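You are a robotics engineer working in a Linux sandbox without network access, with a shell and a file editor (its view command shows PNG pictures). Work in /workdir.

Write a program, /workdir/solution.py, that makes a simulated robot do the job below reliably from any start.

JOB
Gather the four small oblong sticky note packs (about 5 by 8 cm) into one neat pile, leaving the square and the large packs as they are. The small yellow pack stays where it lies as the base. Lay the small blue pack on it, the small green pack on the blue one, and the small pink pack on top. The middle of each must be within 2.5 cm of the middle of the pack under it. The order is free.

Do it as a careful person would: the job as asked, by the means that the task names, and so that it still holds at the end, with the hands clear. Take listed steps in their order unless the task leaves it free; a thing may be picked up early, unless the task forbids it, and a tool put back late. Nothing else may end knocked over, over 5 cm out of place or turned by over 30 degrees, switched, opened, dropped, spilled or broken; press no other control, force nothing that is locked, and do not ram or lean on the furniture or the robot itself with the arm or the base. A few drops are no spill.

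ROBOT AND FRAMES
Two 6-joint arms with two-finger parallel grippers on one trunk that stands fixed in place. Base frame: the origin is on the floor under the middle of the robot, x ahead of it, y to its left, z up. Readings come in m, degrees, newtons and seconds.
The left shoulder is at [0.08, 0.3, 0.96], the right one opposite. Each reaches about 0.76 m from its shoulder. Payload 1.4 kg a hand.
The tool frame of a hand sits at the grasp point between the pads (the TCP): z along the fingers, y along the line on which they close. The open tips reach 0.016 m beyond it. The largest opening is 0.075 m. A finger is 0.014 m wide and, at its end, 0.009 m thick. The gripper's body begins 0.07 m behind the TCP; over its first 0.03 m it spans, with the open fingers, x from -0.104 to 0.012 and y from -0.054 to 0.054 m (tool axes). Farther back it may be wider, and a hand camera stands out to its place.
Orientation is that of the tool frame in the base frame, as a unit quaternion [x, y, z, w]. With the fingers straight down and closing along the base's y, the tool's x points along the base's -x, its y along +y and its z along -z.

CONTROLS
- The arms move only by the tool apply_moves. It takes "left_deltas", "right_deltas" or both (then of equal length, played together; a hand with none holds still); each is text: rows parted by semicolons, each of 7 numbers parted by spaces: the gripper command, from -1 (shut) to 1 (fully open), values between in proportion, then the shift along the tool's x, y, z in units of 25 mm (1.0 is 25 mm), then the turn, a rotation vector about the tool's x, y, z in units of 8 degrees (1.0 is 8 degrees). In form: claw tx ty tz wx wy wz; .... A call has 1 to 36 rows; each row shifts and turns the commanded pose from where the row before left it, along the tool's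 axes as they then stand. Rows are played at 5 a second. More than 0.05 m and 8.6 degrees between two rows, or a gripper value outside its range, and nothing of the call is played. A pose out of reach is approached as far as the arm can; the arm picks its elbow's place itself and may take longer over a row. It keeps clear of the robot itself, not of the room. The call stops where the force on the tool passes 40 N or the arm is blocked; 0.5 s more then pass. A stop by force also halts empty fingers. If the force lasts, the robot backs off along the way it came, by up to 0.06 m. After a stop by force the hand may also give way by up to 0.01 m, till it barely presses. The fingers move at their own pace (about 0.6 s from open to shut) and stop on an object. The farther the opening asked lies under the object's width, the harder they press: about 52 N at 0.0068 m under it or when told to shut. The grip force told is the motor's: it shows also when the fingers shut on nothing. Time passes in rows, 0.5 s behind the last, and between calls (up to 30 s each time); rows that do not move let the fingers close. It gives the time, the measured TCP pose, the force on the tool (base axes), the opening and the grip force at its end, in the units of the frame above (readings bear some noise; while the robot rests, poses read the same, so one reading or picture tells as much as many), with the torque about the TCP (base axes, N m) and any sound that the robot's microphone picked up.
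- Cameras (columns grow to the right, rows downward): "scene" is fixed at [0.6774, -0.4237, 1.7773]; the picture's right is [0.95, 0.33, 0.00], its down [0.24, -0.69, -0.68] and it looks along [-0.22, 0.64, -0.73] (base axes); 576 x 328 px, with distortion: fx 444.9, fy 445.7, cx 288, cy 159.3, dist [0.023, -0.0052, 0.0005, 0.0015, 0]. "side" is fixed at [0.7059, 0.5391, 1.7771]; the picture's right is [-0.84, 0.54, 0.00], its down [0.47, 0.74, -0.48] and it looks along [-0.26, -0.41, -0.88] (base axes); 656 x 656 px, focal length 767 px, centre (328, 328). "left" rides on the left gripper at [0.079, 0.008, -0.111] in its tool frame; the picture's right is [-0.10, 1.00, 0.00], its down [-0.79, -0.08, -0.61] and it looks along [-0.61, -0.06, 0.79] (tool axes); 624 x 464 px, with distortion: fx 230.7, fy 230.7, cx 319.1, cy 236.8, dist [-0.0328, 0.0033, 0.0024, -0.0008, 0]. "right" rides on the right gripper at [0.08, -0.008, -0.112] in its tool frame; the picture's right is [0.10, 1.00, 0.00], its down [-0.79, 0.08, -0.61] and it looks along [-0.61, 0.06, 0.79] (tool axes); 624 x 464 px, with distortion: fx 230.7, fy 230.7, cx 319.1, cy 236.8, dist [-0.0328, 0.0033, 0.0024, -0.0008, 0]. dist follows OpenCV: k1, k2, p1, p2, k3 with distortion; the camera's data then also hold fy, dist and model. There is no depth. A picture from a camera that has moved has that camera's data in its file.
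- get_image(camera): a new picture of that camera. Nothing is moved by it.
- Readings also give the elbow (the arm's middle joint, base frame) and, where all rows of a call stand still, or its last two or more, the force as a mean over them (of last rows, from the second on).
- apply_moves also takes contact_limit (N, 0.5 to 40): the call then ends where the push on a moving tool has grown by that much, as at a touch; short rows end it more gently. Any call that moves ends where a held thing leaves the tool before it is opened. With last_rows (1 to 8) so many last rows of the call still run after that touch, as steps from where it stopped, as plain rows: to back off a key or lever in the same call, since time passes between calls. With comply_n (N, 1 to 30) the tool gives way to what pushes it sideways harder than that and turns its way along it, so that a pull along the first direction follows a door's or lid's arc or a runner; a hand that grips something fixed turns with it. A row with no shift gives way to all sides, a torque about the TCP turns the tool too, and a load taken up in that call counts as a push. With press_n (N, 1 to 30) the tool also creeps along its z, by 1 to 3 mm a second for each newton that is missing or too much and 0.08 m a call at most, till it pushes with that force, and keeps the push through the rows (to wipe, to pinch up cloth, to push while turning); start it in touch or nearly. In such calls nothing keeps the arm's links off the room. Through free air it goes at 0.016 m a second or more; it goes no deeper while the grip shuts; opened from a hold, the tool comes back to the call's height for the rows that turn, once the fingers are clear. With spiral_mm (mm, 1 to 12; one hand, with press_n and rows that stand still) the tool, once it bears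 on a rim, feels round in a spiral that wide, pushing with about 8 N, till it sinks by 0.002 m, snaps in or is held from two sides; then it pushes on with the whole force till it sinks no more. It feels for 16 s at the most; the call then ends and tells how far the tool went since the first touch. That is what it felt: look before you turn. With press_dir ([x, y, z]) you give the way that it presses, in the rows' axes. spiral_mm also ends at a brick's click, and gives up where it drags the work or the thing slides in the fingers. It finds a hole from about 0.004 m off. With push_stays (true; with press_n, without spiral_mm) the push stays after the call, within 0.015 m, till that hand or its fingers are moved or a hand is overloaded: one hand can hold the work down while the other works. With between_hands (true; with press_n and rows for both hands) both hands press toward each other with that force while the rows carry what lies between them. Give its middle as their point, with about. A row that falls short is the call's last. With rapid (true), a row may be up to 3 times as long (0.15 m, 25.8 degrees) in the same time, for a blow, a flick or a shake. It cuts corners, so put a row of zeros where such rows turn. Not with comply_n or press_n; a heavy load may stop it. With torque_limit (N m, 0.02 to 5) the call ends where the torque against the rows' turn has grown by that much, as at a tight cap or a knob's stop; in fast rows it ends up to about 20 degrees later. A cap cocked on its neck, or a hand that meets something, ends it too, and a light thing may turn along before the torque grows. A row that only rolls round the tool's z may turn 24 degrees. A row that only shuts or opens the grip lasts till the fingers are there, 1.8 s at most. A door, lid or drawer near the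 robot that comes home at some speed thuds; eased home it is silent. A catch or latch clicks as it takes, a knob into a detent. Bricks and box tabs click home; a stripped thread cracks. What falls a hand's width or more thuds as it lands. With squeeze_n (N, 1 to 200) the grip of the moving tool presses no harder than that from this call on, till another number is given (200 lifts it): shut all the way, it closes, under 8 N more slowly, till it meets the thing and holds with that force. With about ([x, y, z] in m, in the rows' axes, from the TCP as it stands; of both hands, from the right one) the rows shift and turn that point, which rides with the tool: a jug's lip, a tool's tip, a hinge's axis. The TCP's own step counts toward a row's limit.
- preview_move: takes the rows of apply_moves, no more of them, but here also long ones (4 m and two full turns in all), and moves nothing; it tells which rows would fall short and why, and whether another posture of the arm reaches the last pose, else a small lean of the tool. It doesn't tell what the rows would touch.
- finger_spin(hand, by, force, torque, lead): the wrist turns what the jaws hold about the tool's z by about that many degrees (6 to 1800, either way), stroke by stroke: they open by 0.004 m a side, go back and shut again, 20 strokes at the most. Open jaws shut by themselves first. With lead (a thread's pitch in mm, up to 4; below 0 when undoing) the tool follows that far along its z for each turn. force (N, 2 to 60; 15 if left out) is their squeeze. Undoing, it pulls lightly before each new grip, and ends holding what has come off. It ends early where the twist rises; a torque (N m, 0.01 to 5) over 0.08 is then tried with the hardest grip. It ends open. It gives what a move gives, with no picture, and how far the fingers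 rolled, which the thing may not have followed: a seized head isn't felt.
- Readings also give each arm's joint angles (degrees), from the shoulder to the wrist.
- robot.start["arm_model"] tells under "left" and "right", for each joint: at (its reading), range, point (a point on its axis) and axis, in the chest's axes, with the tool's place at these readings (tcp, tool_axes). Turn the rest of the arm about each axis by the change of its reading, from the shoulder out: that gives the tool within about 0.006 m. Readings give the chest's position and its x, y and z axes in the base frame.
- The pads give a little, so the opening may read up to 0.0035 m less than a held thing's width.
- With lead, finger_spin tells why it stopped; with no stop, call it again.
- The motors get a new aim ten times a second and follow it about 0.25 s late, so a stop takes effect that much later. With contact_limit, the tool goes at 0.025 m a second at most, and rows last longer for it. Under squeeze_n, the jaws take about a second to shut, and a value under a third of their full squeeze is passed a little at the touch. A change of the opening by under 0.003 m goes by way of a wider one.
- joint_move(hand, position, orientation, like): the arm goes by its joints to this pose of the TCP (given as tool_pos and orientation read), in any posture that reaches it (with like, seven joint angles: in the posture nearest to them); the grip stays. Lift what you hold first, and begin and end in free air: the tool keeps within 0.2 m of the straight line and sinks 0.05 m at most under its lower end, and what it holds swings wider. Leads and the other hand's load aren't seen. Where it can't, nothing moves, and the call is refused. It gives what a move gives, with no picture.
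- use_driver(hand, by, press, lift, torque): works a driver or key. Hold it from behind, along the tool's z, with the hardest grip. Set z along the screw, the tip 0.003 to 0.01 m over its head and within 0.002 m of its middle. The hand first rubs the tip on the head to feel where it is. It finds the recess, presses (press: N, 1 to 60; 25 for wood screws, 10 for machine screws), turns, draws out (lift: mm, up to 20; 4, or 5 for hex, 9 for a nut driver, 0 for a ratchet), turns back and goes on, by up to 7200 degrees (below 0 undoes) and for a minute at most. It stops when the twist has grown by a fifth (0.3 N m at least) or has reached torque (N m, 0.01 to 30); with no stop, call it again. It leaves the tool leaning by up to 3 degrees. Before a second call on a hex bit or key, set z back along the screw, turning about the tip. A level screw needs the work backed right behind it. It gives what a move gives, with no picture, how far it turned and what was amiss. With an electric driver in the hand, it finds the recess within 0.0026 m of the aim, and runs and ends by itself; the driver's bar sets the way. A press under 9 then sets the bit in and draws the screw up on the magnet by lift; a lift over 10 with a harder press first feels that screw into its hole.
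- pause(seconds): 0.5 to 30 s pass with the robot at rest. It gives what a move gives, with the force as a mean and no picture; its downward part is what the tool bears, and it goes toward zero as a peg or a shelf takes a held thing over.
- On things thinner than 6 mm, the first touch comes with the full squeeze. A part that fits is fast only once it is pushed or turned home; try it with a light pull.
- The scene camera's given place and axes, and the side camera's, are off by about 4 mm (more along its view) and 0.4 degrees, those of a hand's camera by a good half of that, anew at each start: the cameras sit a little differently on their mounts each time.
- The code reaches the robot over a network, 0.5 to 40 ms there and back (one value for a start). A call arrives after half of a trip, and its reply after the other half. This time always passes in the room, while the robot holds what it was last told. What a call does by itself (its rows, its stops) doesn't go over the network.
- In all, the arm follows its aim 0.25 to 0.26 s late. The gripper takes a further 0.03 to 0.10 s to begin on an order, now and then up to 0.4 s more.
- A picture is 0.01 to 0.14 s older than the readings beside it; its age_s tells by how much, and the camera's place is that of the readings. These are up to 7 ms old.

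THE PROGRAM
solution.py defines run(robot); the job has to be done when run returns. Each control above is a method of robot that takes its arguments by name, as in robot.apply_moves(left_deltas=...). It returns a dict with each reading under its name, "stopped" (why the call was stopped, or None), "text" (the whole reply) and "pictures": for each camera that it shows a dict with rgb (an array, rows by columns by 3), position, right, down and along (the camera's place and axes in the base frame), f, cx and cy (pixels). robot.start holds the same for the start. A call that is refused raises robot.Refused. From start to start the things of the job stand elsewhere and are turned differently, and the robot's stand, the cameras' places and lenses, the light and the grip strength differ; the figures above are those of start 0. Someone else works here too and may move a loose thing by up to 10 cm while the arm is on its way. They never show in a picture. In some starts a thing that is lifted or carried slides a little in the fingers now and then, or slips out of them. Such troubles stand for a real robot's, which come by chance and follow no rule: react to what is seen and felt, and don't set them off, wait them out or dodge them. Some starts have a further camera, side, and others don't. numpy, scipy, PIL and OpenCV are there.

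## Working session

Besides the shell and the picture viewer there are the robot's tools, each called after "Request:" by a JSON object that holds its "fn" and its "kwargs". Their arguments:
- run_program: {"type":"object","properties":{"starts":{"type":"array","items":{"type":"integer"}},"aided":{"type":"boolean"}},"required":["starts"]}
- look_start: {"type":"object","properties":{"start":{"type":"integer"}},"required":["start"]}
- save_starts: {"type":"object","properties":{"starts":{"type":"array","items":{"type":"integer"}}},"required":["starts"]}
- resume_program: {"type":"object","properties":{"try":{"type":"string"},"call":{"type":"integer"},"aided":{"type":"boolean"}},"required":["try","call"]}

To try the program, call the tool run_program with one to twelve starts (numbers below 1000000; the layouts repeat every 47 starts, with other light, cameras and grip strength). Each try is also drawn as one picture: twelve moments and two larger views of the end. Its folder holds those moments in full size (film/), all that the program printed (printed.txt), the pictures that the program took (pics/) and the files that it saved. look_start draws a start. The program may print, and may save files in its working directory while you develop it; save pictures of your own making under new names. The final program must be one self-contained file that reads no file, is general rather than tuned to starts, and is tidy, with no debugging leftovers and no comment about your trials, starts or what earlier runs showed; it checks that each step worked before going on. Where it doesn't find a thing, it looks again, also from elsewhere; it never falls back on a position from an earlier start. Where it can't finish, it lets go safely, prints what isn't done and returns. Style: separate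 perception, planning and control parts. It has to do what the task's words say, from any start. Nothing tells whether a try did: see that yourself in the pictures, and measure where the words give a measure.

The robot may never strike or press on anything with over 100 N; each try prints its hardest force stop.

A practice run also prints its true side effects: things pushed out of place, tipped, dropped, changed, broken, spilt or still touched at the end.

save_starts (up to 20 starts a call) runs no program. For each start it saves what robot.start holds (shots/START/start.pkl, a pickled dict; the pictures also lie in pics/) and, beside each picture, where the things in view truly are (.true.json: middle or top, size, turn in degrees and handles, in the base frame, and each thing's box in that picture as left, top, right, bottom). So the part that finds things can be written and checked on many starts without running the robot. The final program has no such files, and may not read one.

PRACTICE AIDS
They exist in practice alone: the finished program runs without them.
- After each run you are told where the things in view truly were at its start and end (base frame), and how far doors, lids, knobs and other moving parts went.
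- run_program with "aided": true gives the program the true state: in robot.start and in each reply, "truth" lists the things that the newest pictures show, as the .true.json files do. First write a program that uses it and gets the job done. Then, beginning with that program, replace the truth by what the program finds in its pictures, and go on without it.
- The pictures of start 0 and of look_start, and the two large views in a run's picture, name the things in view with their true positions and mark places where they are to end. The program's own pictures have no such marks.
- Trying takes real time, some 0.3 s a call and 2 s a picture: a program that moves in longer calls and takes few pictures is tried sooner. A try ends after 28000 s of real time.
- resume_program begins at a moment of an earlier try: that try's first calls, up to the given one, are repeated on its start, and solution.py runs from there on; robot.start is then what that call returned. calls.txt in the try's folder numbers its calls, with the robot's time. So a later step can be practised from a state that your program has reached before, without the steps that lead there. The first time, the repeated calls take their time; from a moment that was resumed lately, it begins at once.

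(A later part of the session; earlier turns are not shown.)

```bash
cd /workdir && cat src/e_kin.py src/f_plan.py
```

```text
# ---------------------------------------------------------------------------
# Planning: what the arm can reach
# ---------------------------------------------------------------------------

OPEN = 0.075
SPARE = 0.004                                # of the arm's length is never used
TIP = np.array([0.006, 0.0, 0.016])          # the fingers' lowest point when they lean


class Stance:
    """The hand: where its fingertips are, which way and how far it leans, how its jaws bank.

    These may be arrays, for many stances at once.
    """

    def __init__(self, tip, heading, tilt, bank=0.0):
        self.tip = np.array(tip, float)
        self.angles = np.broadcast_arrays(heading, tilt, bank)
        self.heading, self.tilt, self.bank = self.angles

    def __getitem__(self, index):
        return Stance(self.tip[index], *[angle[index] for angle in self.angles])

    @classmethod
    def of(cls, pose):
        _, jaws, fingers = pose.axes.T
        heading = np.arctan2(-jaws[0], jaws[1])
        ahead = direction(heading)
        tilt = np.arctan2(fingers @ ahead, fingers @ np.cross(jaws, ahead))
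        return cls(pose.apply(TIP), heading, tilt, np.arcsin(jaws[2]))

    @property
    def pose(self):
        ahead, left = direction(self.heading), direction(self.heading + np.pi / 2)
        jaws = times(np.cos(self.bank), left) + times(np.sin(self.bank), UP)
        fingers = times(np.sin(self.tilt), ahead) + times(np.cos(self.tilt), np.cross(jaws, ahead))
        axes = np.stack([np.cross(jaws, fingers), jaws, fingers], -1)
        return Pose(self.tip - axes @ TIP, axes)

    def shifted(self, offset):
        return Stance(self.tip + offset, *self.angles)

    def raised(self, height):
        return self.shifted(times(height, UP))

    def at_height(self, height):
        return self.raised(height - self.tip[..., 2])

    def toward(self, other, share):
        return Stance(self.tip + times(share, other.tip - self.tip),
                      *[own + share * (its - own) for own, its in zip(self.angles, other.angles)])

    def following(self, before, after):
        """The same stance toward a pack that has turned out to lie a little differently."""
        turn = fold(after.yaw - before.yaw)
        return Stance(after.foot + rotation(UP * turn) @ (self.tip - before.foot),
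                      self.heading + turn, self.tilt)


class Reach:
    """Closed-form inverse kinematics of one arm, with its lengths from the robot's model."""

    def __init__(self, start, side):
        model = start["arm_model"][side]
        point, axis = np.array(model["point"]), np.array(model["axis"])
        tool_axes = np.array(model["tool_axes"]).T
        self.origin = np.array(start["chest position"]) + [point[0, 0], point[0, 1], point[1, 2]]
        self.shoulder = np.linalg.norm((point[1] - point[0])[:2])
        upper, fore = point[3] - point[1], point[4] - point[3]
        self.upper, self.fore = np.linalg.norm(upper), np.linalg.norm(fore)
        wrist = point[5] + axis[5] * ((point[6] - point[5]) @ axis[5])
        self.link = np.linalg.norm(wrist - point[4])
        self.wrist = (wrist - model["tcp"]) @ tool_axes
        self.elbow_zero = np.radians(model["at"][3]) - np.arccos(
            upper @ fore / (self.upper * self.fore))
        self.pitch_limit = np.radians(model["range"][4][1] - 3)
        self.swing_limit = np.radians(model["range"][5][1] - 90 - 5)
        self.roll_limit = np.radians(model["range"][6][1] - 5)

    def bearing(self, place):
        return np.arctan2(place[..., 1] - self.origin[1], place[..., 0] - self.origin[0])

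    def distance(self, place):
        return np.linalg.norm(place[..., :2] - self.origin[:2], axis=-1) - self.shoulder

    def place(self, bearing, distance, height):
        return (self.origin * [1, 1, 0] + times(distance + self.shoulder, direction(bearing))
                + UP * height)

    def stretch(self, pose):
        """How much the elbow must swing for a move outward: 1 if square, more if straighter."""
        span = self.upper + self.fore - SPARE - self.room(pose)[0]
        return 1 / np.hypot(np.sin(self._bend(span)), 0.15)

    def _bend(self, span):
        return np.arccos(np.clip((span ** 2 - self.upper ** 2 - self.fore ** 2)
                                 / (2 * self.upper * self.fore), -1, 1))

    def room(self, pose):
        """What is left of the arm's length, and of the wrist's ranges (a radian as 0.1 m)."""
        wrist = pose.apply(self.wrist)
        out = direction(self.bearing(wrist))
        fingers = pose.axes[..., 2]
        swing = np.arcsin(np.cross(out, fingers)[..., 2])
        lean = np.arctan2((fingers * out).sum(-1), -fingers[..., 2])
        unrolled = -times(np.cos(lean), out) - times(np.sin(lean), UP)
        roll = np.arccos(np.clip((pose.axes[..., 0] * unrolled).sum(-1), -1, 1))
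        ahead = self.distance(wrist) - self.link * np.sin(lean)
        above = wrist[..., 2] - self.origin[2] + self.link * np.cos(lean)
        span = np.hypot(ahead, above)
        bend = self._bend(span)
        shoulder = np.arctan2(ahead, above) - np.arctan2(
            self.fore * np.sin(bend), self.upper + self.fore * np.cos(bend))
        pitch = np.pi - lean - shoulder - bend - self.elbow_zero
        angles = np.min([self.pitch_limit - np.abs(pitch), self.swing_limit - np.abs(swing),
                         self.roll_limit - roll], axis=0)
        return self.upper + self.fore - SPARE - span, 0.1 * angles


# ---------------------------------------------------------------------------
# Planning: grasps, placings and pushes
# ---------------------------------------------------------------------------

TILT = np.radians(44)        # a lean that reaches far and keeps the camera off the shelf
HOVER = 0.016                # fingertips this far up pass over a pack
GRIP_HEIGHT = 0.0015         # of the fingertips above a pack's underside
FINGER_WIDTH = 0.016         # where the leaning finger meets a pack
PUSHER = 0.011               # radius of the shut fingertips
RIM = np.array([[x, y, 0.3] for x in (-.52, -.26, 0, .26, .52) for y in (-.53, 0, .53)
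                if abs(x) > 0.5 or y])


def hand_gap(shelf, stance, opening, without):
    """The least level distance from the fingers and the camera to the things on the shelf."""
    pose = stance.pose
    gaps = [shelf.gap(pose.apply([0.090, 0, -0.115]) - 0.010 * UP, without) - 0.025]
    for side in (-1, 1):
        for along, thick in ((0.016, 0.009), (0.004, 0.009), (-0.012, 0.011), (-0.030, 0.016)):
            point = pose.apply([0.006, 0, along]) + times(
                side * (opening + thick) / 2, pose.axes[..., 1])
            gaps.append(shelf.gap(point - 0.003 * UP, without) - thick / 2 - 0.003)
    return np.min(gaps, axis=0)


def plan_place(arm, held, foot, yaw):
    """The stance that lays a held pack (tool frame) at `foot`, as near to `yaw` as it can.

    Returns the stance and its cost.
    """
    level = np.clip(np.arctan2(-held.axes[0, 2], -held.axes[2, 2]), 0.4, 0.87)
    turn, extra = combinations(np.radians(np.arange(-90, 90.1, 2)), np.radians([0, 3, 6, 9]))
    stances = Stance(np.zeros((len(turn), 3)), arm.reach.bearing(foot) + turn,
                     np.minimum(level + extra, np.radians(53)))
    pose = stances.pose
    lowest = np.min([pose.apply(corner)[:, 2] for corner in held.points(CORNERS)], axis=0)
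    stances = stances.shifted(foot - pose.apply(held.foot) * [1, 1, 0]).at_height(
        foot[2] - np.minimum(lowest, 0))
    room = arm.slack(stances.raised(HOVER))
    cost = (np.abs(fold(stances.heading - yaw)) + 8 * extra
            + 150 * np.maximum(0.007 - room, 0) + 250 * np.maximum(-room, 0))
    return stances[cost.argmin()], cost.min()


def held_as(box, stance):
    """Where a pack comes to sit in the tool frame when the jaws shut on it and square it."""
    turn = rotation(UP * fold(stance.heading - box.yaw))
    held = stance.pose.inverse().then(Pose(box.foot, turn @ box.axes))
    return box.at(Pose(held.place * [1, 0, 1], held.axes))


def plan_grasp(arm, shelf, box, foot, yaw, caution):
    """The stance and opening for taking a pack across its width, or None.

    The pack is to be laid at `foot`; `caution` widens the margins, or narrows them if negative.
    """
    tilts, offsets = np.radians([32, 38, 44, 48]), np.array([0, 0.008, 0.016, 0.024])
    end, skew, opening, tilt, offset = combinations(
        [-np.pi, 0, np.pi], np.radians(np.arange(-22, 22.1, 2)), [OPEN, 0.067], tilts, offsets)
    bearing = arm.reach.bearing(box.foot)
    heading = bearing + fold(box.yaw - bearing) + end + skew
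    axis = times(np.sign(direction(heading) @ box.axes[:, 0]), box.axes[:, 0])
    stances = Stance(box.foot - times(offset, axis), heading, tilt).raised(
        GRIP_HEIGHT - abs(box.axes[2, 1]) * box.size[1] / 2)
    stances = stances.at_height(np.maximum(stances.tip[:, 2], shelf.height + GRIP_HEIGHT))
    inside = (opening - WRAPPED[1] / np.cos(skew) - FINGER_WIDTH * np.abs(np.tan(skew))) / 2
    play = np.minimum(inside, hand_gap(shelf, stances, opening, box.colour))
    room = np.minimum(arm.slack(stances), arm.slack(stances.raised(HOVER)))
    onward = np.array([[plan_place(arm, held_as(box.flat_at(0), Stance(
        box.flat_at(GRIP_HEIGHT).foot - back * direction(box.yaw), box.yaw, lean)), foot, yaw)[1]
        for back in offsets] for lean in tilts])
    cost = (150 * np.maximum(0.010 - play, 0) + 60 * np.maximum(0.010 - room, 0)
            + 1.5 * np.abs(tilt - TILT) + 1200 * offset ** 2 + 0.2 * np.abs(heading - bearing)
            + np.tile(np.minimum(onward, 10).ravel(), len(skew) // onward.size))
    cost[(play < 0.0045 + 0.001 * caution) | (room < 0.002 + 0.002 * caution)] = np.inf
    best = cost.argmin()
    return (stances[best], opening[best]) if np.isfinite(cost[best]) else None


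def slide(middle, yaw, pusher, way, gyration, friction):
    """One step of packs that yield to a round pusher; level vectors are complex numbers."""
    axis = np.exp(1j * yaw)
    local, way = (pusher - middle) / axis, way / axis
    touch = (np.clip(local.real, -WRAPPED[0] / 2, WRAPPED[0] / 2)
             + 1j * np.clip(local.imag, -WRAPPED[1] / 2, WRAPPED[1] / 2))
    distance = np.abs(touch - local) + 1e-9
    normal = (touch - local) / distance + 1e-9
    sticking = way - 1j * touch * (touch.conj() * way).imag / (gyration ** 2 + np.abs(touch) ** 2)
    force = normal * np.exp(1j * np.clip(np.angle(sticking / normal), -friction, friction))
    spin = (touch.conj() * force).imag / gyration ** 2
    yielding = (normal.conj() * (force + 1j * touch * spin)).real
    amount = np.maximum(PUSHER - distance, 0) / np.maximum(yielding, 0.3)
    return middle + amount * force * axis, yaw + amount * spin


def spatial(level_vector, height):
    return np.stack([level_vector.real, level_vector.imag,
                     np.full(level_vector.shape, height)], -1)


def widest_headings(arm, bearing, height):
    """Per distance from the shoulder: how far a grasping hand can turn from straight out."""
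    distances, turns = np.arange(0.3, 0.8, 0.005), np.radians(np.arange(0, 111, 3))
    distance, turn = combinations(distances, turns)
    room = np.min([arm.slack(Stance(arm.reach.place(bearing, distance, height + HOVER),
                                    bearing + side * turn, TILT)) for side in (-1, 1)], axis=0)
    room = room.reshape(len(distances), -1) - 0.004
    return distances, np.where(room > 0, turns, 0).max(1) + 40 * np.minimum(room.max(1), 0)


def plan_push(arm, shelf, box, random, tries=1500, step=0.003, steps=26):
    """Start and end stance of a push along the shelf that makes a pack easier to grasp."""
    colour, height = box.colour, shelf.height
    bearing = arm.reach.bearing(box.foot)
    origin, axis = complex(*box.foot[:2]), np.exp(1j * box.yaw)
    around = random.uniform(-0.9, 0.9, (tries, 2)) * WRAPPED[:2] @ [1, 1j]
    around *= 1.01 / np.maximum(np.abs(around.real) * 2 / WRAPPED[0],
                                np.abs(around.imag) * 2 / WRAPPED[1]) * random.uniform(1, 1.3, tries)
    touch = (np.clip(around.real, -WRAPPED[0] / 2, WRAPPED[0] / 2)
             + 1j * np.clip(around.imag, -WRAPPED[1] / 2, WRAPPED[1] / 2))
    outward = (around - touch) / np.abs(around - touch)
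    way = -outward * axis * np.exp(1j * random.uniform(-0.9, 0.9, tries))
    start = origin + touch * axis + outward * axis * PUSHER - way * 0.007 / np.abs(
        (way / outward / axis).real)
    heading = arm.reach.bearing(spatial(start, height))
    gyration = np.array([0.040, 0.034, 0.048, 0.040])[:, None]
    friction = np.array([0.55, 0.75, 0.35, 0.55])[:, None]
    aside = 1j * way * np.array([0, 0.004, 0.004, -0.004])[:, None]
    middle, yaw = np.full((4, tries), origin), np.full((4, tries), box.yaw)
    rim = RIM[:, :2] * box.size[:2] @ [1, 1j]
    distances, widest = widest_headings(arm, bearing, height)
    tightest = min(0.006, shelf.gap(spatial(origin + rim * axis, height), colour).min() - 0.001)
    farthest = max(0.010, shelf.astray(box.foot) + 0.002)
    tilt = np.full(tries, TILT)
    tilt[arm.slack(Stance(spatial(start, height + HOVER), heading, tilt)) < 0.004] = np.radians(49)
    alive = arm.slack(Stance(spatial(start, height + HOVER), heading, tilt)) > 0.002
    best = (np.inf, None)
    for count in range(steps):
        stances = Stance(spatial(start + way * step * count, height), heading, tilt)
        middle, yaw = slide(middle, yaw, start + way * step * count + aside, way, gyration, friction)
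        middles, axes = spatial(middle, height), np.exp(1j * yaw)[..., None]
        gap = shelf.gap(spatial(middle[..., None] + rim * axes, height), colour).min(-1)
        alive &= ((gap > tightest) & (shelf.astray(middles) < farthest)).all(0)
        alive &= (hand_gap(shelf, stances, 0, colour) > 0.004) & (arm.slack(stances) > 0.002)
        skew = (np.abs(fold(yaw - arm.reach.bearing(middles)))
                - np.interp(arm.reach.distance(middles), distances, widest))
        beside = shelf.gap(spatial(middle[..., None] + np.array([0.040j, -0.040j]) * axes, height),
                           colour).min(-1)
        awkward = (np.maximum(skew - 0.1, 0) + 30 * np.maximum(0.018 - beside, 0)
                   + 20 * np.maximum(0.012 - gap, 0))
        cost = awkward.mean(0) + 2 * step * count + 0.3 * (tilt - TILT)
        cost[~alive | (np.abs(middle[0] - origin) < 0.005)] = np.inf
        index = cost.argmin()
        if cost[index] < best[0]:
            first = Stance(spatial(start[index], height), heading[index], tilt[index])
            after = box.at(Pose(middles[0, index], rotation(UP * yaw[0, index])))
            best = (cost[index], (first.raised(GRIP_HEIGHT), stances[index], after))
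    return best[1]


def free_spot(arm, shelf, box):
    """The nearest place on the shelf with room to lay a pack down and take it up again."""
    line = np.arange(-0.25, 0.25, 0.01)
    across, along = combinations(line, line)
    spots = spatial(complex(*box.foot[:2]) + across + 1j * along, shelf.height)
    cost = (np.hypot(across, along) + 20 * np.maximum(0.065 - shelf.gap(spots, box.colour), 0)
            + 50 * shelf.astray(spots) + 5 * np.maximum(arm.reach.distance(spots) - 0.56, 0))
    return spots[cost.argmin()]


def over_shelf(arm, shelf, stance):
    """The stance, moved outward until what slips from the fingers would land on the shelf."""
    outward = times(np.arange(0, 0.2, 0.005), direction(arm.reach.bearing(stance.tip)))
    return stance.shifted(outward[shelf.astray(stance.tip + outward).argmin()])


def lookouts(arm, places, height, spread=1.0):
    """Three stances from which the hand's camera sees packs near the given places."""
    bearings, nearest = arm.reach.bearing(places), arm.reach.distance(places).min()
    middle, half = (bearings.max() + bearings.min()) / 2, np.radians(10) * spread
    distance = np.clip(nearest - 0.08, 0.33, 0.44)
    return [arm.within_reach(Stance(
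        arm.reach.place(middle + side * half, distance + 0.02 * abs(side), height),
        middle + side * (half - np.radians(10)), np.radians(29)), 0.025) for side in (0, 1, -1)]
```

```bash
cd /workdir && cat src/g_arm.py src/h_job.py; cat tail.py
```

```text
# ---------------------------------------------------------------------------
# Control: moving one arm
# ---------------------------------------------------------------------------

SAG = 0.005          # the soft arm hangs about this far under its command
FRICTION = 0.019     # and stays no higher than this over that place unless it bears on something
STRETCHING = 0.07    # the most by which the elbow's stretch changes in a row


class Arm:
    """One arm, commanded in the frame of the map.

    `offset` and `twist` say how far the hand truly is from its reading, as last seen.
    """

    def __init__(self, robot, side):
        self.robot, self.side = robot, side
        self.reach = Reach(robot.start, side)
        self.reading = robot.start
        self.offset, self.twist = np.zeros(3), np.eye(3)
        self.opening, self.lag_in_touch = OPEN, FRICTION
        self._take_up()

    @property
    def read_pose(self):
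        return Pose(self.reading[self.side + "_tool_pos"],
                    Rotation.from_quat(self.reading[self.side + "_orientation"]).as_matrix())

    @property
    def pose(self):
        return self._true(self.read_pose)

    @property
    def stance(self):
        return Stance.of(self.pose)

    @property
    def gap(self):
        return self.reading[self.side + "_finger_gap"]

    @property
    def lag(self):
        """How far the tool stays above its aim."""
        return self.read_pose.place[2] - self.aim.place[2]

    @property
    def bearing_on(self):
        return self.lag > self.lag_in_touch

    def _true(self, pose):
        return Pose(pose.place + self.offset, self.twist @ pose.axes)

    def _as_read(self, pose):
        return Pose(pose.place - self.offset, self.twist.T @ pose.axes)

    def seen_at(self, pose):
        self.offset = pose.place - self.read_pose.place
        self.twist = pose.axes @ self.read_pose.axes.T

    def slack(self, stance):
        """Room left to the arm's nearest limit, in metres; negative if there is none."""
        pose = stance.pose
        read = self._as_read(pose)
        return np.min([*self.reach.room(read), *self.reach.room(Pose(read.place, pose.axes))], axis=0)

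    def within_reach(self, stance, spare=0.0):
        """The stance, drawn back toward the shoulder as far as the arm's length demands."""
        for _ in range(4):
            lack = np.maximum(spare - self.reach.room(self._as_read(stance.pose))[0], 0)
            stance = stance.shifted(-times(lack, direction(self.reach.bearing(stance.tip))))
        return stance

    def move(self, *stances, step=0.02, turn=0.1):
        """Go through the stances, `step` metres or `turn` radians a row at the most.

        A hand strays from its reading while a nearly straight elbow swings, so rows are
        shorter there. Returns False if the arm was stopped.
        """
        rows, last = [], Stance.of(self._true(self.aim))
        for stance in stances:
            way = self.within_reach(last.toward(stance, np.linspace(0, 1, 400)))
            stretch = self.reach.stretch(self._as_read(way.pose))
            pace = np.maximum(np.linalg.norm(np.diff(way.tip, axis=0), axis=1) / step,
                              np.linalg.norm(np.diff(way.angles), axis=0) / turn)
            effort = np.cumsum(pace * np.maximum(stretch[1:] / 2, 1)
                               + np.abs(np.diff(stretch)) / STRETCHING + 1e-9)
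            marks = np.linspace(0, effort[-1], int(effort[-1]) + 2)[1:]
            for index in np.searchsorted(effort, marks):
                rows += self._rows_to(self._as_read(way[index + 1].pose))
            last = stance
        return self._play(rows)

    def lower(self, stance):
        """Ease down to a stance; returns by how much the fingertips stay above it."""
        command = stance.raised(0.011)
        going = self.move(stance.raised(HOVER), command, step=0.008)
        self.lag_in_touch = max(FRICTION, self.lag + 0.011)
        for _ in range(12):
            error = stance.tip - self.stance.tip
            if not going or self.bearing_on or error[2] > -0.001:
                break
            command = command.shifted([*error[:2] / 2, max(error[2] - 0.001, -0.005)])
            going = self.move(command)
        return self.stance.tip[2] - stance.tip[2]

    def sweep(self, start, end):
        """Go level from one stance to another, with the fingertips kept at its height."""
        height = Stance.of(self._true(self.aim)).tip[2]
        length = np.linalg.norm(end.tip - start.tip)
        for gone in [*np.arange(0.005, length - 0.003, 0.012), length]:
            if not self.move(start.toward(end, gone / length).at_height(height), step=0.005):
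                break
            height += 0.003 if self.bearing_on else start.tip[2] - self.stance.tip[2]

    def rise(self, height):
        """Lift the fingertips straight up to at least nearly this height."""
        command = self.stance.at_height(height)
        for _ in range(4):
            if self.stance.tip[2] > height - 0.008:
                break
            self.move(command, step=0.01)
            command = command.raised(0.006)

    def settle(self):
        """Wait until the soft joints have come to rest."""
        for _ in range(4):
            before = self.read_pose.place
            self.reading = self.robot.pause(seconds=0.6)
            if np.linalg.norm(self.read_pose.place - before) < 0.001:
                break

    def set_opening(self, opening):
        self.opening = opening
        self._play([np.zeros(6)])

    def _rows_to(self, pose):
        turn = Rotation.from_matrix(self.aim.axes.T @ pose.axes).as_rotvec()
        count = int(max(np.linalg.norm(turn) / 0.14,
                        np.linalg.norm(pose.place - self.aim.place) / 0.045)) + 1
        rows, axes = [], self.aim.axes
        for _ in range(count):
            rows.append(np.concatenate([(pose.place - self.aim.place) @ axes / 0.025,
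                                        np.degrees(turn) / 8]) / count)
            axes = axes @ rotation(turn / count)
        self.aim = pose
        return rows

    def _play(self, rows):
        claw, short = 2 * self.opening / OPEN - 1, False
        for first in range(0, len(rows), 36):
            text = "; ".join(" ".join(f"{value:.5f}" for value in (claw, *row))
                             for row in rows[first:first + 36])
            self.reading = self.robot.apply_moves(**{self.side + "_deltas": text})
            short |= "out of reach" in self.reading["text"]
            if self.reading["stopped"]:
                break
        if short or self.reading["stopped"]:
            self._take_up()
        return not self.reading["stopped"]

    def _take_up(self):
        """Begin from the measured pose; `aim` is where the command should leave the tool."""
        self.aim = Pose(self.read_pose.place - SAG * UP, self.read_pose.axes)


# ---------------------------------------------------------------------------
# Control: the job
# ---------------------------------------------------------------------------

NEAT = 0.015         # a pack farther than this from the middle of the one under it is laid anew
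ENOUGH = 0.022       # what will do once that has been tried
ROUNDS = 60
CAUTION = (0, 1, 2, 0, -1, -2)       # after each miss, a grasp is planned with other margins
DROP = 0.003         # a pack is let go this far above its place


class Job:
    """Looks, does the next thing that the pile needs, and looks again."""

    def __init__(self, robot):
        self.robot = robot
        self.arm = self.eyes = None
        self.random = np.random.default_rng(0)
        self.misses = dict.fromkeys(COLOURS, 0)
        self.layings = dict.fromkeys(COLOURS, 0)

    @property
    def shelf(self):
        return self.eyes.shelf

    def work(self):
        self.survey()
        for _ in range(ROUNDS):
            if self.eyes.lost:
                self.seek()
            elif self.undone():
                self.add(self.undone()[0])
            else:
                self.inspect(self.shelf.packs[BASE])
                if not self.undone() and LAYERS[-1] in self.eyes.seen:
                    return
        raise Unfinished("too many tries")

    def undone(self):
        """The layers, from the bottom up, that aren't known to lie as they should."""
        packs = self.shelf.packs if self.eyes and self.shelf else {}
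        for index, (lower, upper) in enumerate(zip(COLOURS, LAYERS)):
            if lower not in packs or upper not in packs:
                return LAYERS[index:]
            apart = packs[upper].foot - packs[lower].foot
            if (np.hypot(*apart[:2]) > (NEAT if self.layings[upper] < 3 else ENOUGH)
                    or abs(apart[2] - THICK) > THICK / 2 or packs[upper].lean > 0.1):
                return LAYERS[index:]
        return ()

    def add(self, colour):
        """One step toward laying a pack on the pile; what lies in the way goes first."""
        under = COLOURS[COLOURS.index(colour) - 1]
        packs = self.shelf.packs
        later = [packs[name] for name in COLOURS[COLOURS.index(colour) + 1:]]
        in_the_way = lying_on(packs[colour], later) + lying_on(packs[under], later)
        if in_the_way:
            box = max(in_the_way, key=lambda box: box.top)
            goal = self.beside(box)
        else:
            box, goal = packs[colour], self.on_top_of(under)
        misses = self.misses[box.colour]
        if misses >= 2 * len(CAUTION):
            raise Unfinished(f"the small {box.colour} pack can't be grasped")
        grasp = plan_grasp(self.arm, self.shelf, box, *goal(), CAUTION[misses % len(CAUTION)])
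        if grasp is None:
            self.push(box)
        elif self.pick(box, *grasp):
            self.place(goal)

    def on_top_of(self, colour):
        """A goal: it tells, from the map as it then is, the place and yaw for a pack."""
        def goal():
            under = self.shelf.packs[colour]
            inward = self.shelf.packs[BASE].foot - under.foot
            return under.foot + np.clip(inward / 2, -0.005, 0.005) * [1, 1, 0] + THICK * UP, under.yaw
        return goal

    def beside(self, box):
        spot = free_spot(self.arm, self.shelf, box)
        return lambda: (spot, self.arm.reach.bearing(spot))

    # Looking around

    def survey(self):
        """Find the packs roughly, choose the arm, and map the shelf with its hand's camera."""
        arms = [Arm(self.robot, side) for side in ("left", "right")]
        level = arms[0].reach.origin[2]
        for views in self.glimpses(arms, level):
            height = shelf_height(views, level)
            packs, large = sort_out(views, height) if height else ({}, [])
            if len(packs) < 2:
                continue
            places = np.array([box.foot for box in packs.values()])
            self.arm = min(arms, key=lambda arm: arm.reach.distance(places).max())
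            self.eyes = Eyes(self.robot, self.arm)
            self.arm.rise(min(height + 0.04, level + 0.025))
            for spread in (1, 2):
                shots = []
                for stance in lookouts(self.arm, places, height + 0.11, spread):
                    self.arm.move(stance)
                    shots.append((self.eyes.hand_view(), self.arm.pose, self.arm.gap))
                self.eyes.chart(shots, height, list(packs.values()) + large)
                if self.shelf and len(self.shelf.packs) == len(COLOURS):
                    return
        raise Unfinished("not all four small packs were found")

    def glimpses(self, arms, level):
        """Ever new views to search: from the fixed cameras, then from each raised hand."""
        pictures = self.robot.start["pictures"]
        fixed = [name for name in ("scene", "side") if name in pictures]
        yield [View(pictures[name]) for name in fixed]
        yield [View(self.robot.get_image(camera=name)["pictures"][name]) for name in fixed]
        for arm in arms:
            arm.rise(level + 0.025)
            inward = -np.sign(arm.reach.origin[1]) * np.radians(12)
            arm.move(Stance(arm.reach.place(inward, 0.38, level + 0.12), inward, np.radians(29)))
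            yield [Eyes(self.robot, arm).hand_view()]

    def lookouts(self, spread=1):
        places = [box.foot for box in self.shelf.besides(None) + list(self.eyes.lost.values())]
        return lookouts(self.arm, np.array(places), self.shelf.height + 0.12, spread)

    def close_view(self, box):
        bearing = self.arm.reach.bearing(box.foot)
        stance = Stance(box.foot - 0.045 * direction(bearing), bearing, np.radians(35))
        return stance.at_height(self.safe_height() + 0.02)

    def look_out(self, stance):
        """Go up to a stance with a view: with open fingers, or with their load over the shelf."""
        self.arm.rise(self.safe_height())
        if self.eyes.holding():
            stance = over_shelf(self.arm, self.shelf, stance)
        else:
            self.arm.opening = OPEN
        self.arm.move(self.arm.within_reach(stance, 0.012))

    def seek(self):
        """Look for lost packs from one place after another."""
        near = [self.close_view(box) for box in self.eyes.lost.values()]
        for stance in self.lookouts() + near + self.lookouts(2):
            self.look_out(stance)
            self.eyes.look()
            if not self.eyes.lost:
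                return
        raise Unfinished("can't find the small pack of colour " + ", ".join(self.eyes.lost))

    def inspect(self, box, moved=None):
        """Stand back from a pack and look at it."""
        self.look_out(self.close_view(box))
        self.eyes.look(moved)

    # Moving about

    def safe_height(self):
        """A height of the fingertips at which they, and what they hold, pass over everything."""
        top = max([self.shelf.height + 2 * THICK] + [box.top for box in self.shelf.besides(None)])
        if self.eyes.held is not None:
            top += max(self.arm.stance.tip[2] - self.eyes.carried.points(CORNERS)[:, 2].min(), 0)
        return top + 0.024

    def travel(self, stance):
        loaded = self.eyes.holding()
        self.arm.rise(self.safe_height())
        if self.eyes.holding() == loaded:
            self.arm.move(stance.at_height(self.safe_height()))

    def approach(self, box, stance, opening):
        """Come to above a stance at a pack. Returns it as corrected, or None if it's off."""
        arm, eyes = self.arm, self.eyes
        arm.rise(self.safe_height())
        arm.opening = opening
        self.travel(stance)
        planned = copy.copy(box)
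        for attempt in range(3):
            eyes.look()
            if box.colour not in eyes.seen:
                eyes.lose(box.colour)
            if eyes.lost or not alike(planned, self.shelf.packs[box.colour], 0.012):
                return None
            corrected = stance.following(planned, self.shelf.packs[box.colour])
            hover = arm.within_reach(corrected.at_height(box.top + 0.018))
            if attempt and np.hypot(*(arm.stance.tip - hover.tip)[:2]) < 0.007:
                break
            arm.move(hover, step=0.01)
        return corrected

    # Handling packs

    def push(self, box):
        """Nudge a pack along the shelf, with shut fingers, to where it can be grasped."""
        plan = plan_push(self.arm, self.shelf, box, self.random)
        if plan is None:
            self.misses[box.colour] += 1
            return self.inspect(box, box.colour)
        start, end, after = plan
        planned = copy.copy(box)
        start = self.approach(box, start, 0.0)
        if start is None:
            return
        if self.arm.lower(start) < 0.004:
            self.arm.sweep(start, end.following(planned, self.shelf.packs[box.colour]))
            self.shelf.packs[box.colour] = after
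        self.arm.rise(self.safe_height())
        self.eyes.look(box.colour)

    def pick(self, box, stance, opening):
        """Take a pack between the fingers; returns whether they hold it."""
        stance = self.approach(box, stance, opening)
        if stance is None:
            return False
        if self.arm.lower(stance) < 0.004:
            self.arm.set_opening(0.0)
            if abs(self.arm.gap - WRAPPED[1]) < 0.007:
                self.eyes.held = held_as(self.shelf.packs.pop(box.colour), self.arm.stance)
                return True
            self.arm.set_opening(opening)
        self.misses[box.colour] += 1
        self.inspect(box, box.colour)
        return False

    def place(self, goal):
        """Carry the held pack to a goal and lay it down there."""
        arm, eyes, colour = self.arm, self.eyes, self.eyes.held.colour
        heading = None
        for attempt in range(6):
            if eyes.lost:
                self.seek()
            if not eyes.holding():
                return
            foot, yaw = goal()
            stance, _ = plan_place(arm, eyes.held, foot, yaw if heading is None else heading)
            hover = arm.within_reach(stance.at_height(self.safe_height()))
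            off = np.hypot(*(arm.stance.tip - hover.tip)[:2])
            if heading is not None and off < 0.012 + 0.002 * attempt:
                break
            heading = stance.heading
            self.travel(stance)
            if not eyes.holding():
                return self.inspect(eyes.lost[colour])
            eyes.look()
        else:
            raise Unfinished(f"the small {colour} pack can't be brought to its place")
        arm.lower(stance.raised(DROP))
        if not eyes.holding():
            return self.inspect(eyes.lost[colour])
        self.inspect(self.let_go(foot[2]), colour)
        self.layings[colour] += 1

    def let_go(self, height):
        """Open the fingers; returns the pack as it should now lie."""
        laid = self.eyes.carried.flat_at(height)
        self.arm.set_opening(OPEN)
        self.shelf.packs[laid.colour], self.eyes.held = laid, None
        return laid

    def leave(self):
        """Set down whatever is held, and take the hand away from the packs."""
        if self.eyes is None or self.shelf is None:
            return
        if self.eyes.holding():
            spot, yaw = self.beside(self.eyes.carried)()
            stance, _ = plan_place(self.arm, self.eyes.held, spot, yaw)
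            self.travel(stance)
            self.arm.lower(stance)
            self.let_go(spot[2])
        self.look_out(self.lookouts()[0])


def run(robot):
    job = Job(robot)
    try:
        job.work()
        print("The four small packs are piled: yellow, blue, green, pink.")
    except (Unfinished, robot.Refused) as trouble:
        print(f"Not finished ({trouble}). Not on the pile: {', '.join(job.undone()) or 'none'}.")
    finally:
        job.leave()


# ---- development hooks ----
import sys,types,pickle,time,functools
_m=sys.modules['dev']=types.ModuleType('dev')
for _k,_c in list(globals().items()):
    if isinstance(_c,type) and _c.__module__==__name__: _c.__module__='dev';setattr(_m,_k,_c)
VERBOSE=True;NOSIDE=True
DBG=open('dbg.txt','w');G={}
np.set_printoptions(suppress=True,precision=1,linewidth=200)
def say(*a): print(*a,file=DBG,flush=True)
def _h():
    j=G.get('job');return j.shelf.height if j and j.eyes and j.eyes.shelf else 0.92
def fb(b): return '%s[%.0f %.0f %.0f y%.0f l%.0f]'%(b.colour[0],*(b.foot[:2]*1000),(b.foot[2]-_h())*1000,np.degrees(fold(b.yaw)),np.degrees(b.lean))
def fs(s): return '(%.0f %.0f %.1f h%.0f t%.0f)'%(*(s.tip[:2]*1000),(s.tip[2]-_h())*1000,np.degrees(s.heading),np.degrees(s.tilt))
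def ft(r): return ' '.join('%s[%.0f %.0f %.0f y%.0f l%.0f]'%({(.079,.054):'b',(.079,.061):'y',(.084,.054):'g',(.079,.059):'p'}.get(tuple(t['size'][:2]),'?'),t['centre'][0]*1000,t['centre'][1]*1000,t['centre'][2]*1000-925,np.degrees(fold(np.radians(t['yaw']))),t['tilt']) for t in r.get('truth',[]) if t['name'].startswith('small st'))
def fm(x): return fb(x) if isinstance(x,Box) else fs(x) if isinstance(x,Stance) else '%.4f'%x if isinstance(x,float) else '('+' '.join(map(fm,x))+')' if isinstance(x,tuple) else x if isinstance(x,str) else str(x) if x is None or isinstance(x,(bool,np.bool_)) else '.'
def wrap(owner,name,f):
    old=owner[name] if isinstance(owner,dict) else getattr(owner,name)
    new=functools.wraps(old)(lambda *a,**k:f(old,*a,**k))
    owner.__setitem__(name,new) if isinstance(owner,dict) else setattr(owner,name,new)
def plain(old,*a,**k):
    t=time.time();r=old(*a,**k);say('  ',old.__name__,'->',fm(r),'%.1fs'%(time.time()-t));return r
for n in ('plan_grasp','plan_push'): wrap(globals(),n,plain)
def jobstep(old,self,*a,**k):
    G['job']=self;say('==',old.__name__,*map(fm,a));return old(self,*a,**k)
for n in ('survey','seek','inspect','push','pick','place','leave'): wrap(Job,n,jobstep)
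def armstep(old,self,*a,**k):
    r=old(self,*a,**k);say('    ',old.__name__,*map(fm,a),'at',fs(self.stance),'gap %.1f'%(self.gap*1000),'sl %.0f'%(self.slack(self.stance)*1000),'t%.0f'%self.reading['time_s']);return r
for n in ('lower','sweep','set_opening'): wrap(Arm,n,armstep)
def play(old,self,rows):
    r=old(self,rows)
    if VERBOSE: say('        .',len(rows),fs(self.stance),'aim-read',(self.aim.place-self.read_pose.place)*1000,'F',np.array(self.reading[self.side+'_force']))
    if self.reading['stopped']: say('    STOPPED',self.reading['stopped'],fs(self.stance),self.gap,self.reading[self.side+'_force'])
    for l in self.reading['text'].split('\n'):
        if 'out of reach' in l: say('    SHORT',l[l.find(': ')+2:],self.reading[self.side+'_joint angles'])
        if 'sound' in l or 'thud' in l: say('    SOUND',l)
    return r
wrap(Arm,'_play',play)
def settle(old,self):
    if G.pop('skip',0): return
    p,t=self.read_pose.place,self.reading['time_s'];old(self)
    if VERBOSE: say('        ~ %.1fs'%(self.reading['time_s']-t),(self.read_pose.place-p)*1000)
wrap(Arm,'settle',settle)
class Spy:
    def __init__(self,r): self.r=r;self.start=r.start;self.Refused=r.Refused;self.pic=None
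    def apply_moves(self,**k): return self.r.apply_moves(**k)
    def pause(self,**k): return self.r.pause(**k)
    def get_image(self,**k):
        self.pic=self.r.get_image(**k);watch(self.pic);return self.pic
def watch(r):
    now=[((t['name'],tuple(t['size'])),np.array(t['centre'])) for t in r.get('truth',[]) if 'sticky' in t['name'] and not t['name'].startswith('small st')]
    old=G.setdefault('all',[])
    for k,c in now:
        if not any(k==k2 and np.linalg.norm(c-c2)<0.006 for k2,c2 in old):
            for k2,c2 in old:
                if k==k2 and np.linalg.norm(c-c2)<0.11 and not any(k==k3 and np.linalg.norm(c3-c2)<0.006 for k3,c3 in now): say('    BIGMOVED',k,c2*1000,c*1000)
            old.append((k,c))
def snap(e):
    a=copy.copy(e.arm);a.robot=None;c=copy.copy(e);c.robot=None;c.arm=a;sh=e.shelf
    if sh is not None: c.shelf=copy.copy(sh);c.shelf.nearness=c.shelf.taken=c.shelf.clearance=c.shelf.brink=None
    return pickle.dumps(c)
def look(old,self,*a):
    t=time.time();self.arm.settle();s=snap(self);G['skip']=1;old(self,*a);n=G['n']=G.get('n',0)+1
    pickle.dump((s,a,self.robot.pic),open('look%02d.pkl'%n,'wb'))
    say('    look',n,*a,'at',fs(self.arm.stance),'off',self.arm.offset*1000,np.degrees(Rotation.from_matrix(self.arm.twist).as_rotvec()),' '.join(fb(b)+('' if c in self.seen else '?') for c,b in self.shelf.packs.items()),'LOST '+str(list(self.lost)) if self.lost else '','held '+fb(self.held.at(self.arm.pose.then(self.held.pose))) if self.held is not None else '','%.1fs'%(time.time()-t))
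    if 'truth' in self.robot.pic: say('       true',ft(self.robot.pic))
wrap(Eyes,'look',look)
def chart(old,self,shots,*a):
    n=G['c']=G.get('c',0)+1
    light=[]
    for v,p,g in shots:
        v=copy.copy(v);v.tint=v.strength=None;v.rgb=v.rgb.astype(np.float16);light.append((v,p,g))
    pickle.dump((snap(self),light,a),open('chart%d.pkl'%n,'wb'));t=time.time();old(self,shots,*a)
    say('    chart',fm(a[0]),'mount',self.mount*1000,self.shelf and (fm(self.shelf.height),' '.join(map(fb,self.shelf.packs.values()))),'%.1fs'%(time.time()-t))
    if self.shelf: pickle.dump(self.shelf,open('shelf.pkl','wb'))
wrap(Eyes,'chart',chart)
_run=run
def run(robot):
    say('start',ft(robot.start),list(robot.start['pictures']))
    watch(robot.start)
    if NOSIDE: robot.start['pictures'].pop('side',None)
    _run(Spy(robot))
```

```bash
cd /workdir && grep -v '^        ' runs/032_start205/dbg.txt | cut -c1-230 | head -150; ls runs/032_start205 | head -60
```

```text
start b[583 172 0 y20 l0] y[679 316 0 y82 l0] g[589 21 0 y70 l0] p[584 353 0 y-83 l0] ['scene', 'right', 'left', 'side']
== survey
    chart 0.9361 mount [-3.6 -2.4  2.7] ('0.9225', 'y[673 319 -0 y82 l0] b[586 176 -0 y21 l0] g[589 24 -0 y70 l0]') 11.4s
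    chart 0.9361 mount [-3.6 -2.4  2.7] ('0.9232', 'y[675 316 -0 y82 l0] b[588 173 -0 y21 l0] g[591 22 -0 y70 l0] p[585 352 -0 y-84 l0]') 13.6s
   plan_grasp -> ((588 173 1.5 h19 t48) 0.0750) 0.1s
== pick b[588 173 -0 y21 l0] (588 173 1.5 h19 t48) 0.0750
    look 1 at (578 174 56.7 h18 t49) off [ 2.9 -3.   7.9] [-1.9 -2.6  0.8] y[676 316 -0 y82 l0] b[587 173 -0 y21 l0] g[592 20 -0 y69 l0] p[584 354 -0 y-85 l0]   5.0s
       true b[583 172 0 y20 l0] y[679 316 0 y82 l0] g[589 21 0 y70 l0] p[584 353 0 y-83 l0]
    look 2 at (583 175 34.1 h18 t48) off [ 2.4 -2.7  8.2] [-1.9 -2.5  0.6] y[675 316 -0 y82 l0] b[588 173 -0 y20 l0] g[592 20 -0 y69 l0] p[585 355 -0 y-85 l0]   6.3s
       true b[583 172 0 y20 l0] y[679 316 0 y82 l0] g[589 21 0 y70 l0] p[584 353 0 y-83 l0]
     lower (588 173 1.5 h18 t48) at (588 173 1.3 h18 t48) gap 75.1 sl 80 t65
     set_opening 0.0000 at (588 173 0.5 h18 t49) gap 52.5 sl 81 t66
== place .
    look 3 at (668 316 53.0 h30 t49) off [-3.8 -1.8  7.8] [-1.6 -3.3 -0.5] y[677 316 -0 y81 l0] g[592 20 -0 y69 l0]? p[584 355 -0 y-85 l0]  held b[670 317 52 y31 l1] 4.8s
       true b[668 317 52 y31 l1] y[679 316 0 y82 l0] g[589 21 0 y70 l0] p[584 353 0 y-83 l0]
     lower (675 315 14.8 h23 t49) at (675 315 15.1 h24 t48) gap 52.5 sl 11 t88
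     set_opening 0.0750 at (675 315 14.7 h24 t48) gap 75.0 sl 11 t88
== inspect b[677 315 10 y24 l0] blue
    look 4 blue at (600 315 60.2 h1 t34) off [1.  1.1 6.7] [-1.3 -3.  -0.7] y[676 316 -0 y81 l0] g[592 20 -0 y69 l0]? p[584 355 -0 y-85 l0] b[679 315 10 y23 l0]   6.3s
       true b[677 315 10 y25 l0] y[679 316 0 y82 l0] g[589 21 0 y70 l0] p[584 353 0 y-83 l0]
   plan_grasp -> None 0.1s
== push g[592 20 -0 y69 l0]
   plan_push -> ((571 -34 1.5 h-33 t44) (561 41 0.0 h-33 t44) g[602 69 0 y35 l0]) 1.7s
    look 5 at (571 -34 53.0 h-32 t43) off [ 0.7 -1.1  6.2] [-1.9 -1.   0.6] y[676 316 -0 y81 l0]? g[592 20 -0 y69 l0] p[584 355 -0 y-85 l0]? b[679 315 10 y23 l0]?   3.2s
       true b[677 315 10 y25 l0] y[679 316 0 y82 l0] g[589 21 0 y70 l0] p[584 353 0 y-83 l0]
    look 6 at (572 -33 25.4 h-33 t43) off [ 2.  -2.   7.3] [-2.2 -1.2  0.7] y[676 316 -0 y81 l0]? g[592 20 -0 y69 l0] p[584 355 -0 y-85 l0]? b[679 315 10 y23 l0]?   3.7s
       true b[677 315 10 y25 l0] y[679 316 0 y82 l0] g[589 21 0 y70 l0] p[584 353 0 y-83 l0]
     lower (571 -34 1.5 h-33 t44) at (572 -33 1.0 h-33 t43) gap 0.2 sl 22 t132
     sweep (571 -34 1.5 h-33 t44) (560 41 0.0 h-33 t44) at (559 39 1.4 h-33 t43) gap 0.2 sl 63 t141
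    look 7 green at (560 39 42.7 h-33 t42) off [ 4.1 -2.8  8.2] [-0.9 -1.4  0.6] y[676 316 -0 y81 l0]? p[584 355 -0 y-85 l0]? b[679 315 10 y23 l0]? g[611 56 0 y42 l0]   3.9s
       true b[677 315 10 y25 l0] y[679 316 0 y82 l0] g[607 54 0 y44 l0] p[584 353 0 y-83 l0]
   plan_grasp -> None 0.1s
== push g[611 56 0 y42 l0]
   plan_push -> ((613 -3 1.5 h-29 t44) (582 25 0.0 h-29 t44) g[603 73 0 y19 l0]) 1.9s
    look 8 at (602 6 45.4 h-30 t44) off [0.7 2.  6.9] [-2.  -1.4 -0.1] y[676 316 -0 y81 l0]? p[584 355 -0 y-85 l0]? b[679 315 10 y23 l0]? g[611 56 0 y43 l0]   5.1s
       true b[677 315 10 y25 l0] y[679 316 0 y82 l0] g[607 54 0 y44 l0] p[584 353 0 y-83 l0]
    look 9 at (606 2 29.3 h-29 t44) off [0.7 1.9 6.6] [-2.2 -1.8 -0.2] y[676 316 -0 y81 l0]? p[584 355 -0 y-85 l0]? b[679 315 10 y23 l0]? g[611 56 0 y43 l0]   4.1s
       true b[677 315 10 y25 l0] y[679 316 0 y82 l0] g[607 54 0 y44 l0] p[584 353 0 y-83 l0]
     lower (613 -4 1.5 h-28 t44) at (616 -5 0.7 h-28 t44) gap 0.2 sl -1 t165
     sweep (613 -4 1.5 h-28 t44) (583 25 0.0 h-28 t44) at (582 22 -1.6 h-28 t43) gap 0.2 sl 35 t176
    look 10 green at (578 24 51.3 h-29 t43) off [-2.1  4.1  7.6] [-1.3 -1.6 -0.9] y[676 316 -0 y81 l0]? p[584 355 -0 y-85 l0]? b[679 315 10 y23 l0]? g[605 73 0 y21 l0]   4.1s
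       true b[677 315 10 y25 l0] y[679 316 0 y82 l0] g[605 66 0 y23 l0] p[584 353 0 y-83 l0]
   plan_grasp -> ((590 67 1.5 h13 t44) 0.0750) 0.1s
== pick g[605 73 0 y21 l0] (590 67 1.5 h13 t44) 0.0750
    look 11 at (589 70 43.9 h13 t44) off [-0.9  6.7  4.9] [-2.6 -2.4 -0.1] y[677 315 -0 y81 l0] p[585 355 -0 y-85 l0] b[678 315 10 y23 l0] g[604 73 0 y22 l0]   4.1s
       true b[677 315 10 y25 l0] y[679 316 0 y82 l0] g[605 66 0 y23 l0] p[584 353 0 y-83 l0]
    look 12 at (589 70 24.9 h14 t43) off [-0.4  7.   4.5] [-2.5 -2.4 -0. ] y[675 314 -0 y82 l0] p[585 356 -0 y-85 l0] b[679 314 10 y23 l0] g[605 73 0 y22 l0]   4.5s
       true b[677 315 10 y25 l0] y[679 316 0 y82 l0] g[605 66 0 y23 l0] p[584 353 0 y-83 l0]
     lower (590 67 1.5 h14 t44) at (590 67 -1.4 h14 t44) gap 75.0 sl 8 t203
     set_opening 0.0000 at (590 67 -1.4 h14 t44) gap 52.8 sl 8 t205
== place .
    look 13 at (659 300 55.5 h12 t45) off [-2.3 -1.8  8.5] [-1.5 -3.3 -1.3] y[678 316 -0 y81 l0] p[585 356 -0 y-85 l0] b[679 315 10 y23 l0]  held g[679 305 57 y12 l2] 6.8s
       true b[677 315 10 y25 l0] y[679 316 0 y82 l0] g[680 306 57 y14 l2] p[584 353 0 y-83 l0]
     lower (658 310 23.0 h13 t44) at (658 310 23.9 h13 t44) gap 52.8 sl 13 t232
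     set_opening 0.0750 at (657 309 21.4 h13 t43) gap 74.6 sl 13 t234
== inspect g[679 315 20 y13 l0] green
    look 14 green at (597 315 71.0 h1 t35) off [1.6 2.2 7. ] [-1.5 -3.3 -1.3] y[677 316 -0 y81 l0] p[585 355 -0 y-85 l0] b[680 315 10 y23 l0] g[680 314 20 y14 l0]   5.8s
       true b[677 315 10 y25 l0] y[679 316 0 y82 l0] g[679 316 20 y15 l0] p[584 353 0 y-83 l0]
   plan_grasp -> None 0.1s
== push p[585 355 -0 y-85 l0]
   plan_push -> ((573 412 1.5 h12 t44) (552 372 0.0 h12 t44) p[582 331 0 y-63 l0]) 1.8s
    look 15 at (576 413 53.6 h12 t43) off [5.1 4.1 8.1] [-1.2 -3.3 -1.5] y[676 316 -0 y81 l0] p[585 355 -0 y-85 l0] b[681 314 10 y23 l0] g[679 315 20 y14 l0]   4.4s
       true b[677 315 10 y25 l0] y[679 316 0 y82 l0] g[679 316 20 y15 l0] p[584 353 0 y-83 l0]
    look 16 at (575 412 28.3 h12 t43) off [6.3 4.2 8.7] [-1.2 -2.8 -1.9] y[676 316 -0 y81 l0] p[586 355 -0 y-85 l0] b[681 314 10 y23 l0] g[678 316 20 y15 l0]   3.8s
       true b[677 315 10 y25 l0] y[679 316 0 y82 l0] g[679 316 20 y15 l0] p[584 353 0 y-83 l0]
     lower (574 412 1.5 h12 t44) at (575 412 1.5 h12 t44) gap 0.0 sl 104 t266
     sweep (574 412 1.5 h12 t44) (554 372 0.0 h12 t44) at (556 374 2.9 h12 t44) gap 0.0 sl 112 t271
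    look 17 pink at (556 375 51.2 h12 t43) off [8.5 5.2 9.1] [-1.4 -2.3 -1.7] y[676 316 -0 y80 l0] b[680 314 10 y23 l0] g[679 316 20 y14 l0] p[591 336 0 y-72 l0]   5.7s
       true b[677 315 10 y25 l0] y[679 316 0 y82 l0] g[679 316 20 y15 l0] p[586 336 0 y-69 l0]
   plan_grasp -> ((591 336 1.5 h-64 t48) 0.0750) 0.1s
== pick p[591 336 0 y-72 l0] (591 336 1.5 h-64 t48) 0.0750
    look 18 at (579 332 50.1 h-63 t46) off [2.8 1.9 3.3] [ 0.2 -2.4 -1.5] y[678 314 -0 y79 l0] b[681 314 10 y22 l0] g[680 315 20 y14 l0] p[589 337 0 y-72 l0]   5.1s
       true b[677 315 10 y25 l0] y[679 316 0 y82 l0] g[679 316 20 y15 l0] p[586 336 0 y-69 l0]
    look 19 at (584 335 30.9 h-64 t47) off [2.6 2.1 3.8] [ 0.2 -2.1 -1.6] y[678 313 -0 y80 l0] b[681 314 10 y22 l0] g[680 316 20 y14 l0] p[589 337 0 y-72 l0]   4.1s
       true b[677 315 10 y25 l0] y[679 316 0 y82 l0] g[679 316 20 y15 l0] p[586 336 0 y-69 l0]
     lower (589 337 1.5 h-64 t48) at (589 337 -2.1 h-64 t48) gap 74.8 sl 10 t303
     set_opening 0.0000 at (589 335 -0.9 h-64 t48) gap 52.9 sl 9 t305
== place .
    look 20 at (673 315 65.7 h17 t49) off [-2.2  0.5 10.2] [-0.8 -3.8  0.3] y[678 313 -0 y80 l0]? b[681 314 10 y23 l0] g[680 315 20 y14 l0]  held p[677 316 67 y16 l5] 7.3s
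       true b[677 315 10 y25 l0] y[679 316 0 y82 l0] g[679 316 20 y15 l0] p[674 319 66 y14 l5]
     lower (676 313 33.0 h13 t48) at (676 314 32.2 h14 t48) gap 52.9 sl 12 t336
     set_opening 0.0750 at (676 314 31.9 h14 t48) gap 75.0 sl 12 t337
== inspect p[679 315 30 y13 l0] pink
    look 21 pink at (591 310 74.8 h1 t34) off [ 3.  -0.7  5.2] [-0.6 -3.7 -0.7] y[678 315 -0 y80 l0] b[681 314 10 y23 l0] g[680 315 20 y13 l0] p[681 312 30 y10 l0]   7.7s
       true b[677 315 10 y25 l0] y[679 316 0 y82 l0] g[679 316 20 y14 l0] p[678 316 31 y12 l0]
== inspect y[678 315 -0 y80 l0]
    look 22 None at (588 312 81.6 h1 t34) off [ 3.5 -0.3  5.7] [-0.6 -3.3 -0.7] y[678 315 -0 y80 l0] b[681 314 10 y23 l0] g[680 314 20 y13 l0] p[682 312 30 y10 l0]   4.8s
       true b[677 315 10 y25 l0] y[679 316 0 y82 l0] g[679 316 20 y14 l0] p[678 316 31 y12 l0]
== leave
calls.txt
chart1.pkl
chart2.pkl
dbg.txt
film
film.png
look01.pkl
look02.pkl
look03.pkl
look04.pkl
look05.pkl
look06.pkl
look07.pkl
look08.pkl
look09.pkl
look10.pkl
look11.pkl
look12.pkl
look13.pkl
look14.pkl
look15.pkl
look16.pkl
look17.pkl
look18.pkl
look19.pkl
look20.pkl
look21.pkl
look22.pkl
pics
printed.txt
shelf.pkl
solution.py
```

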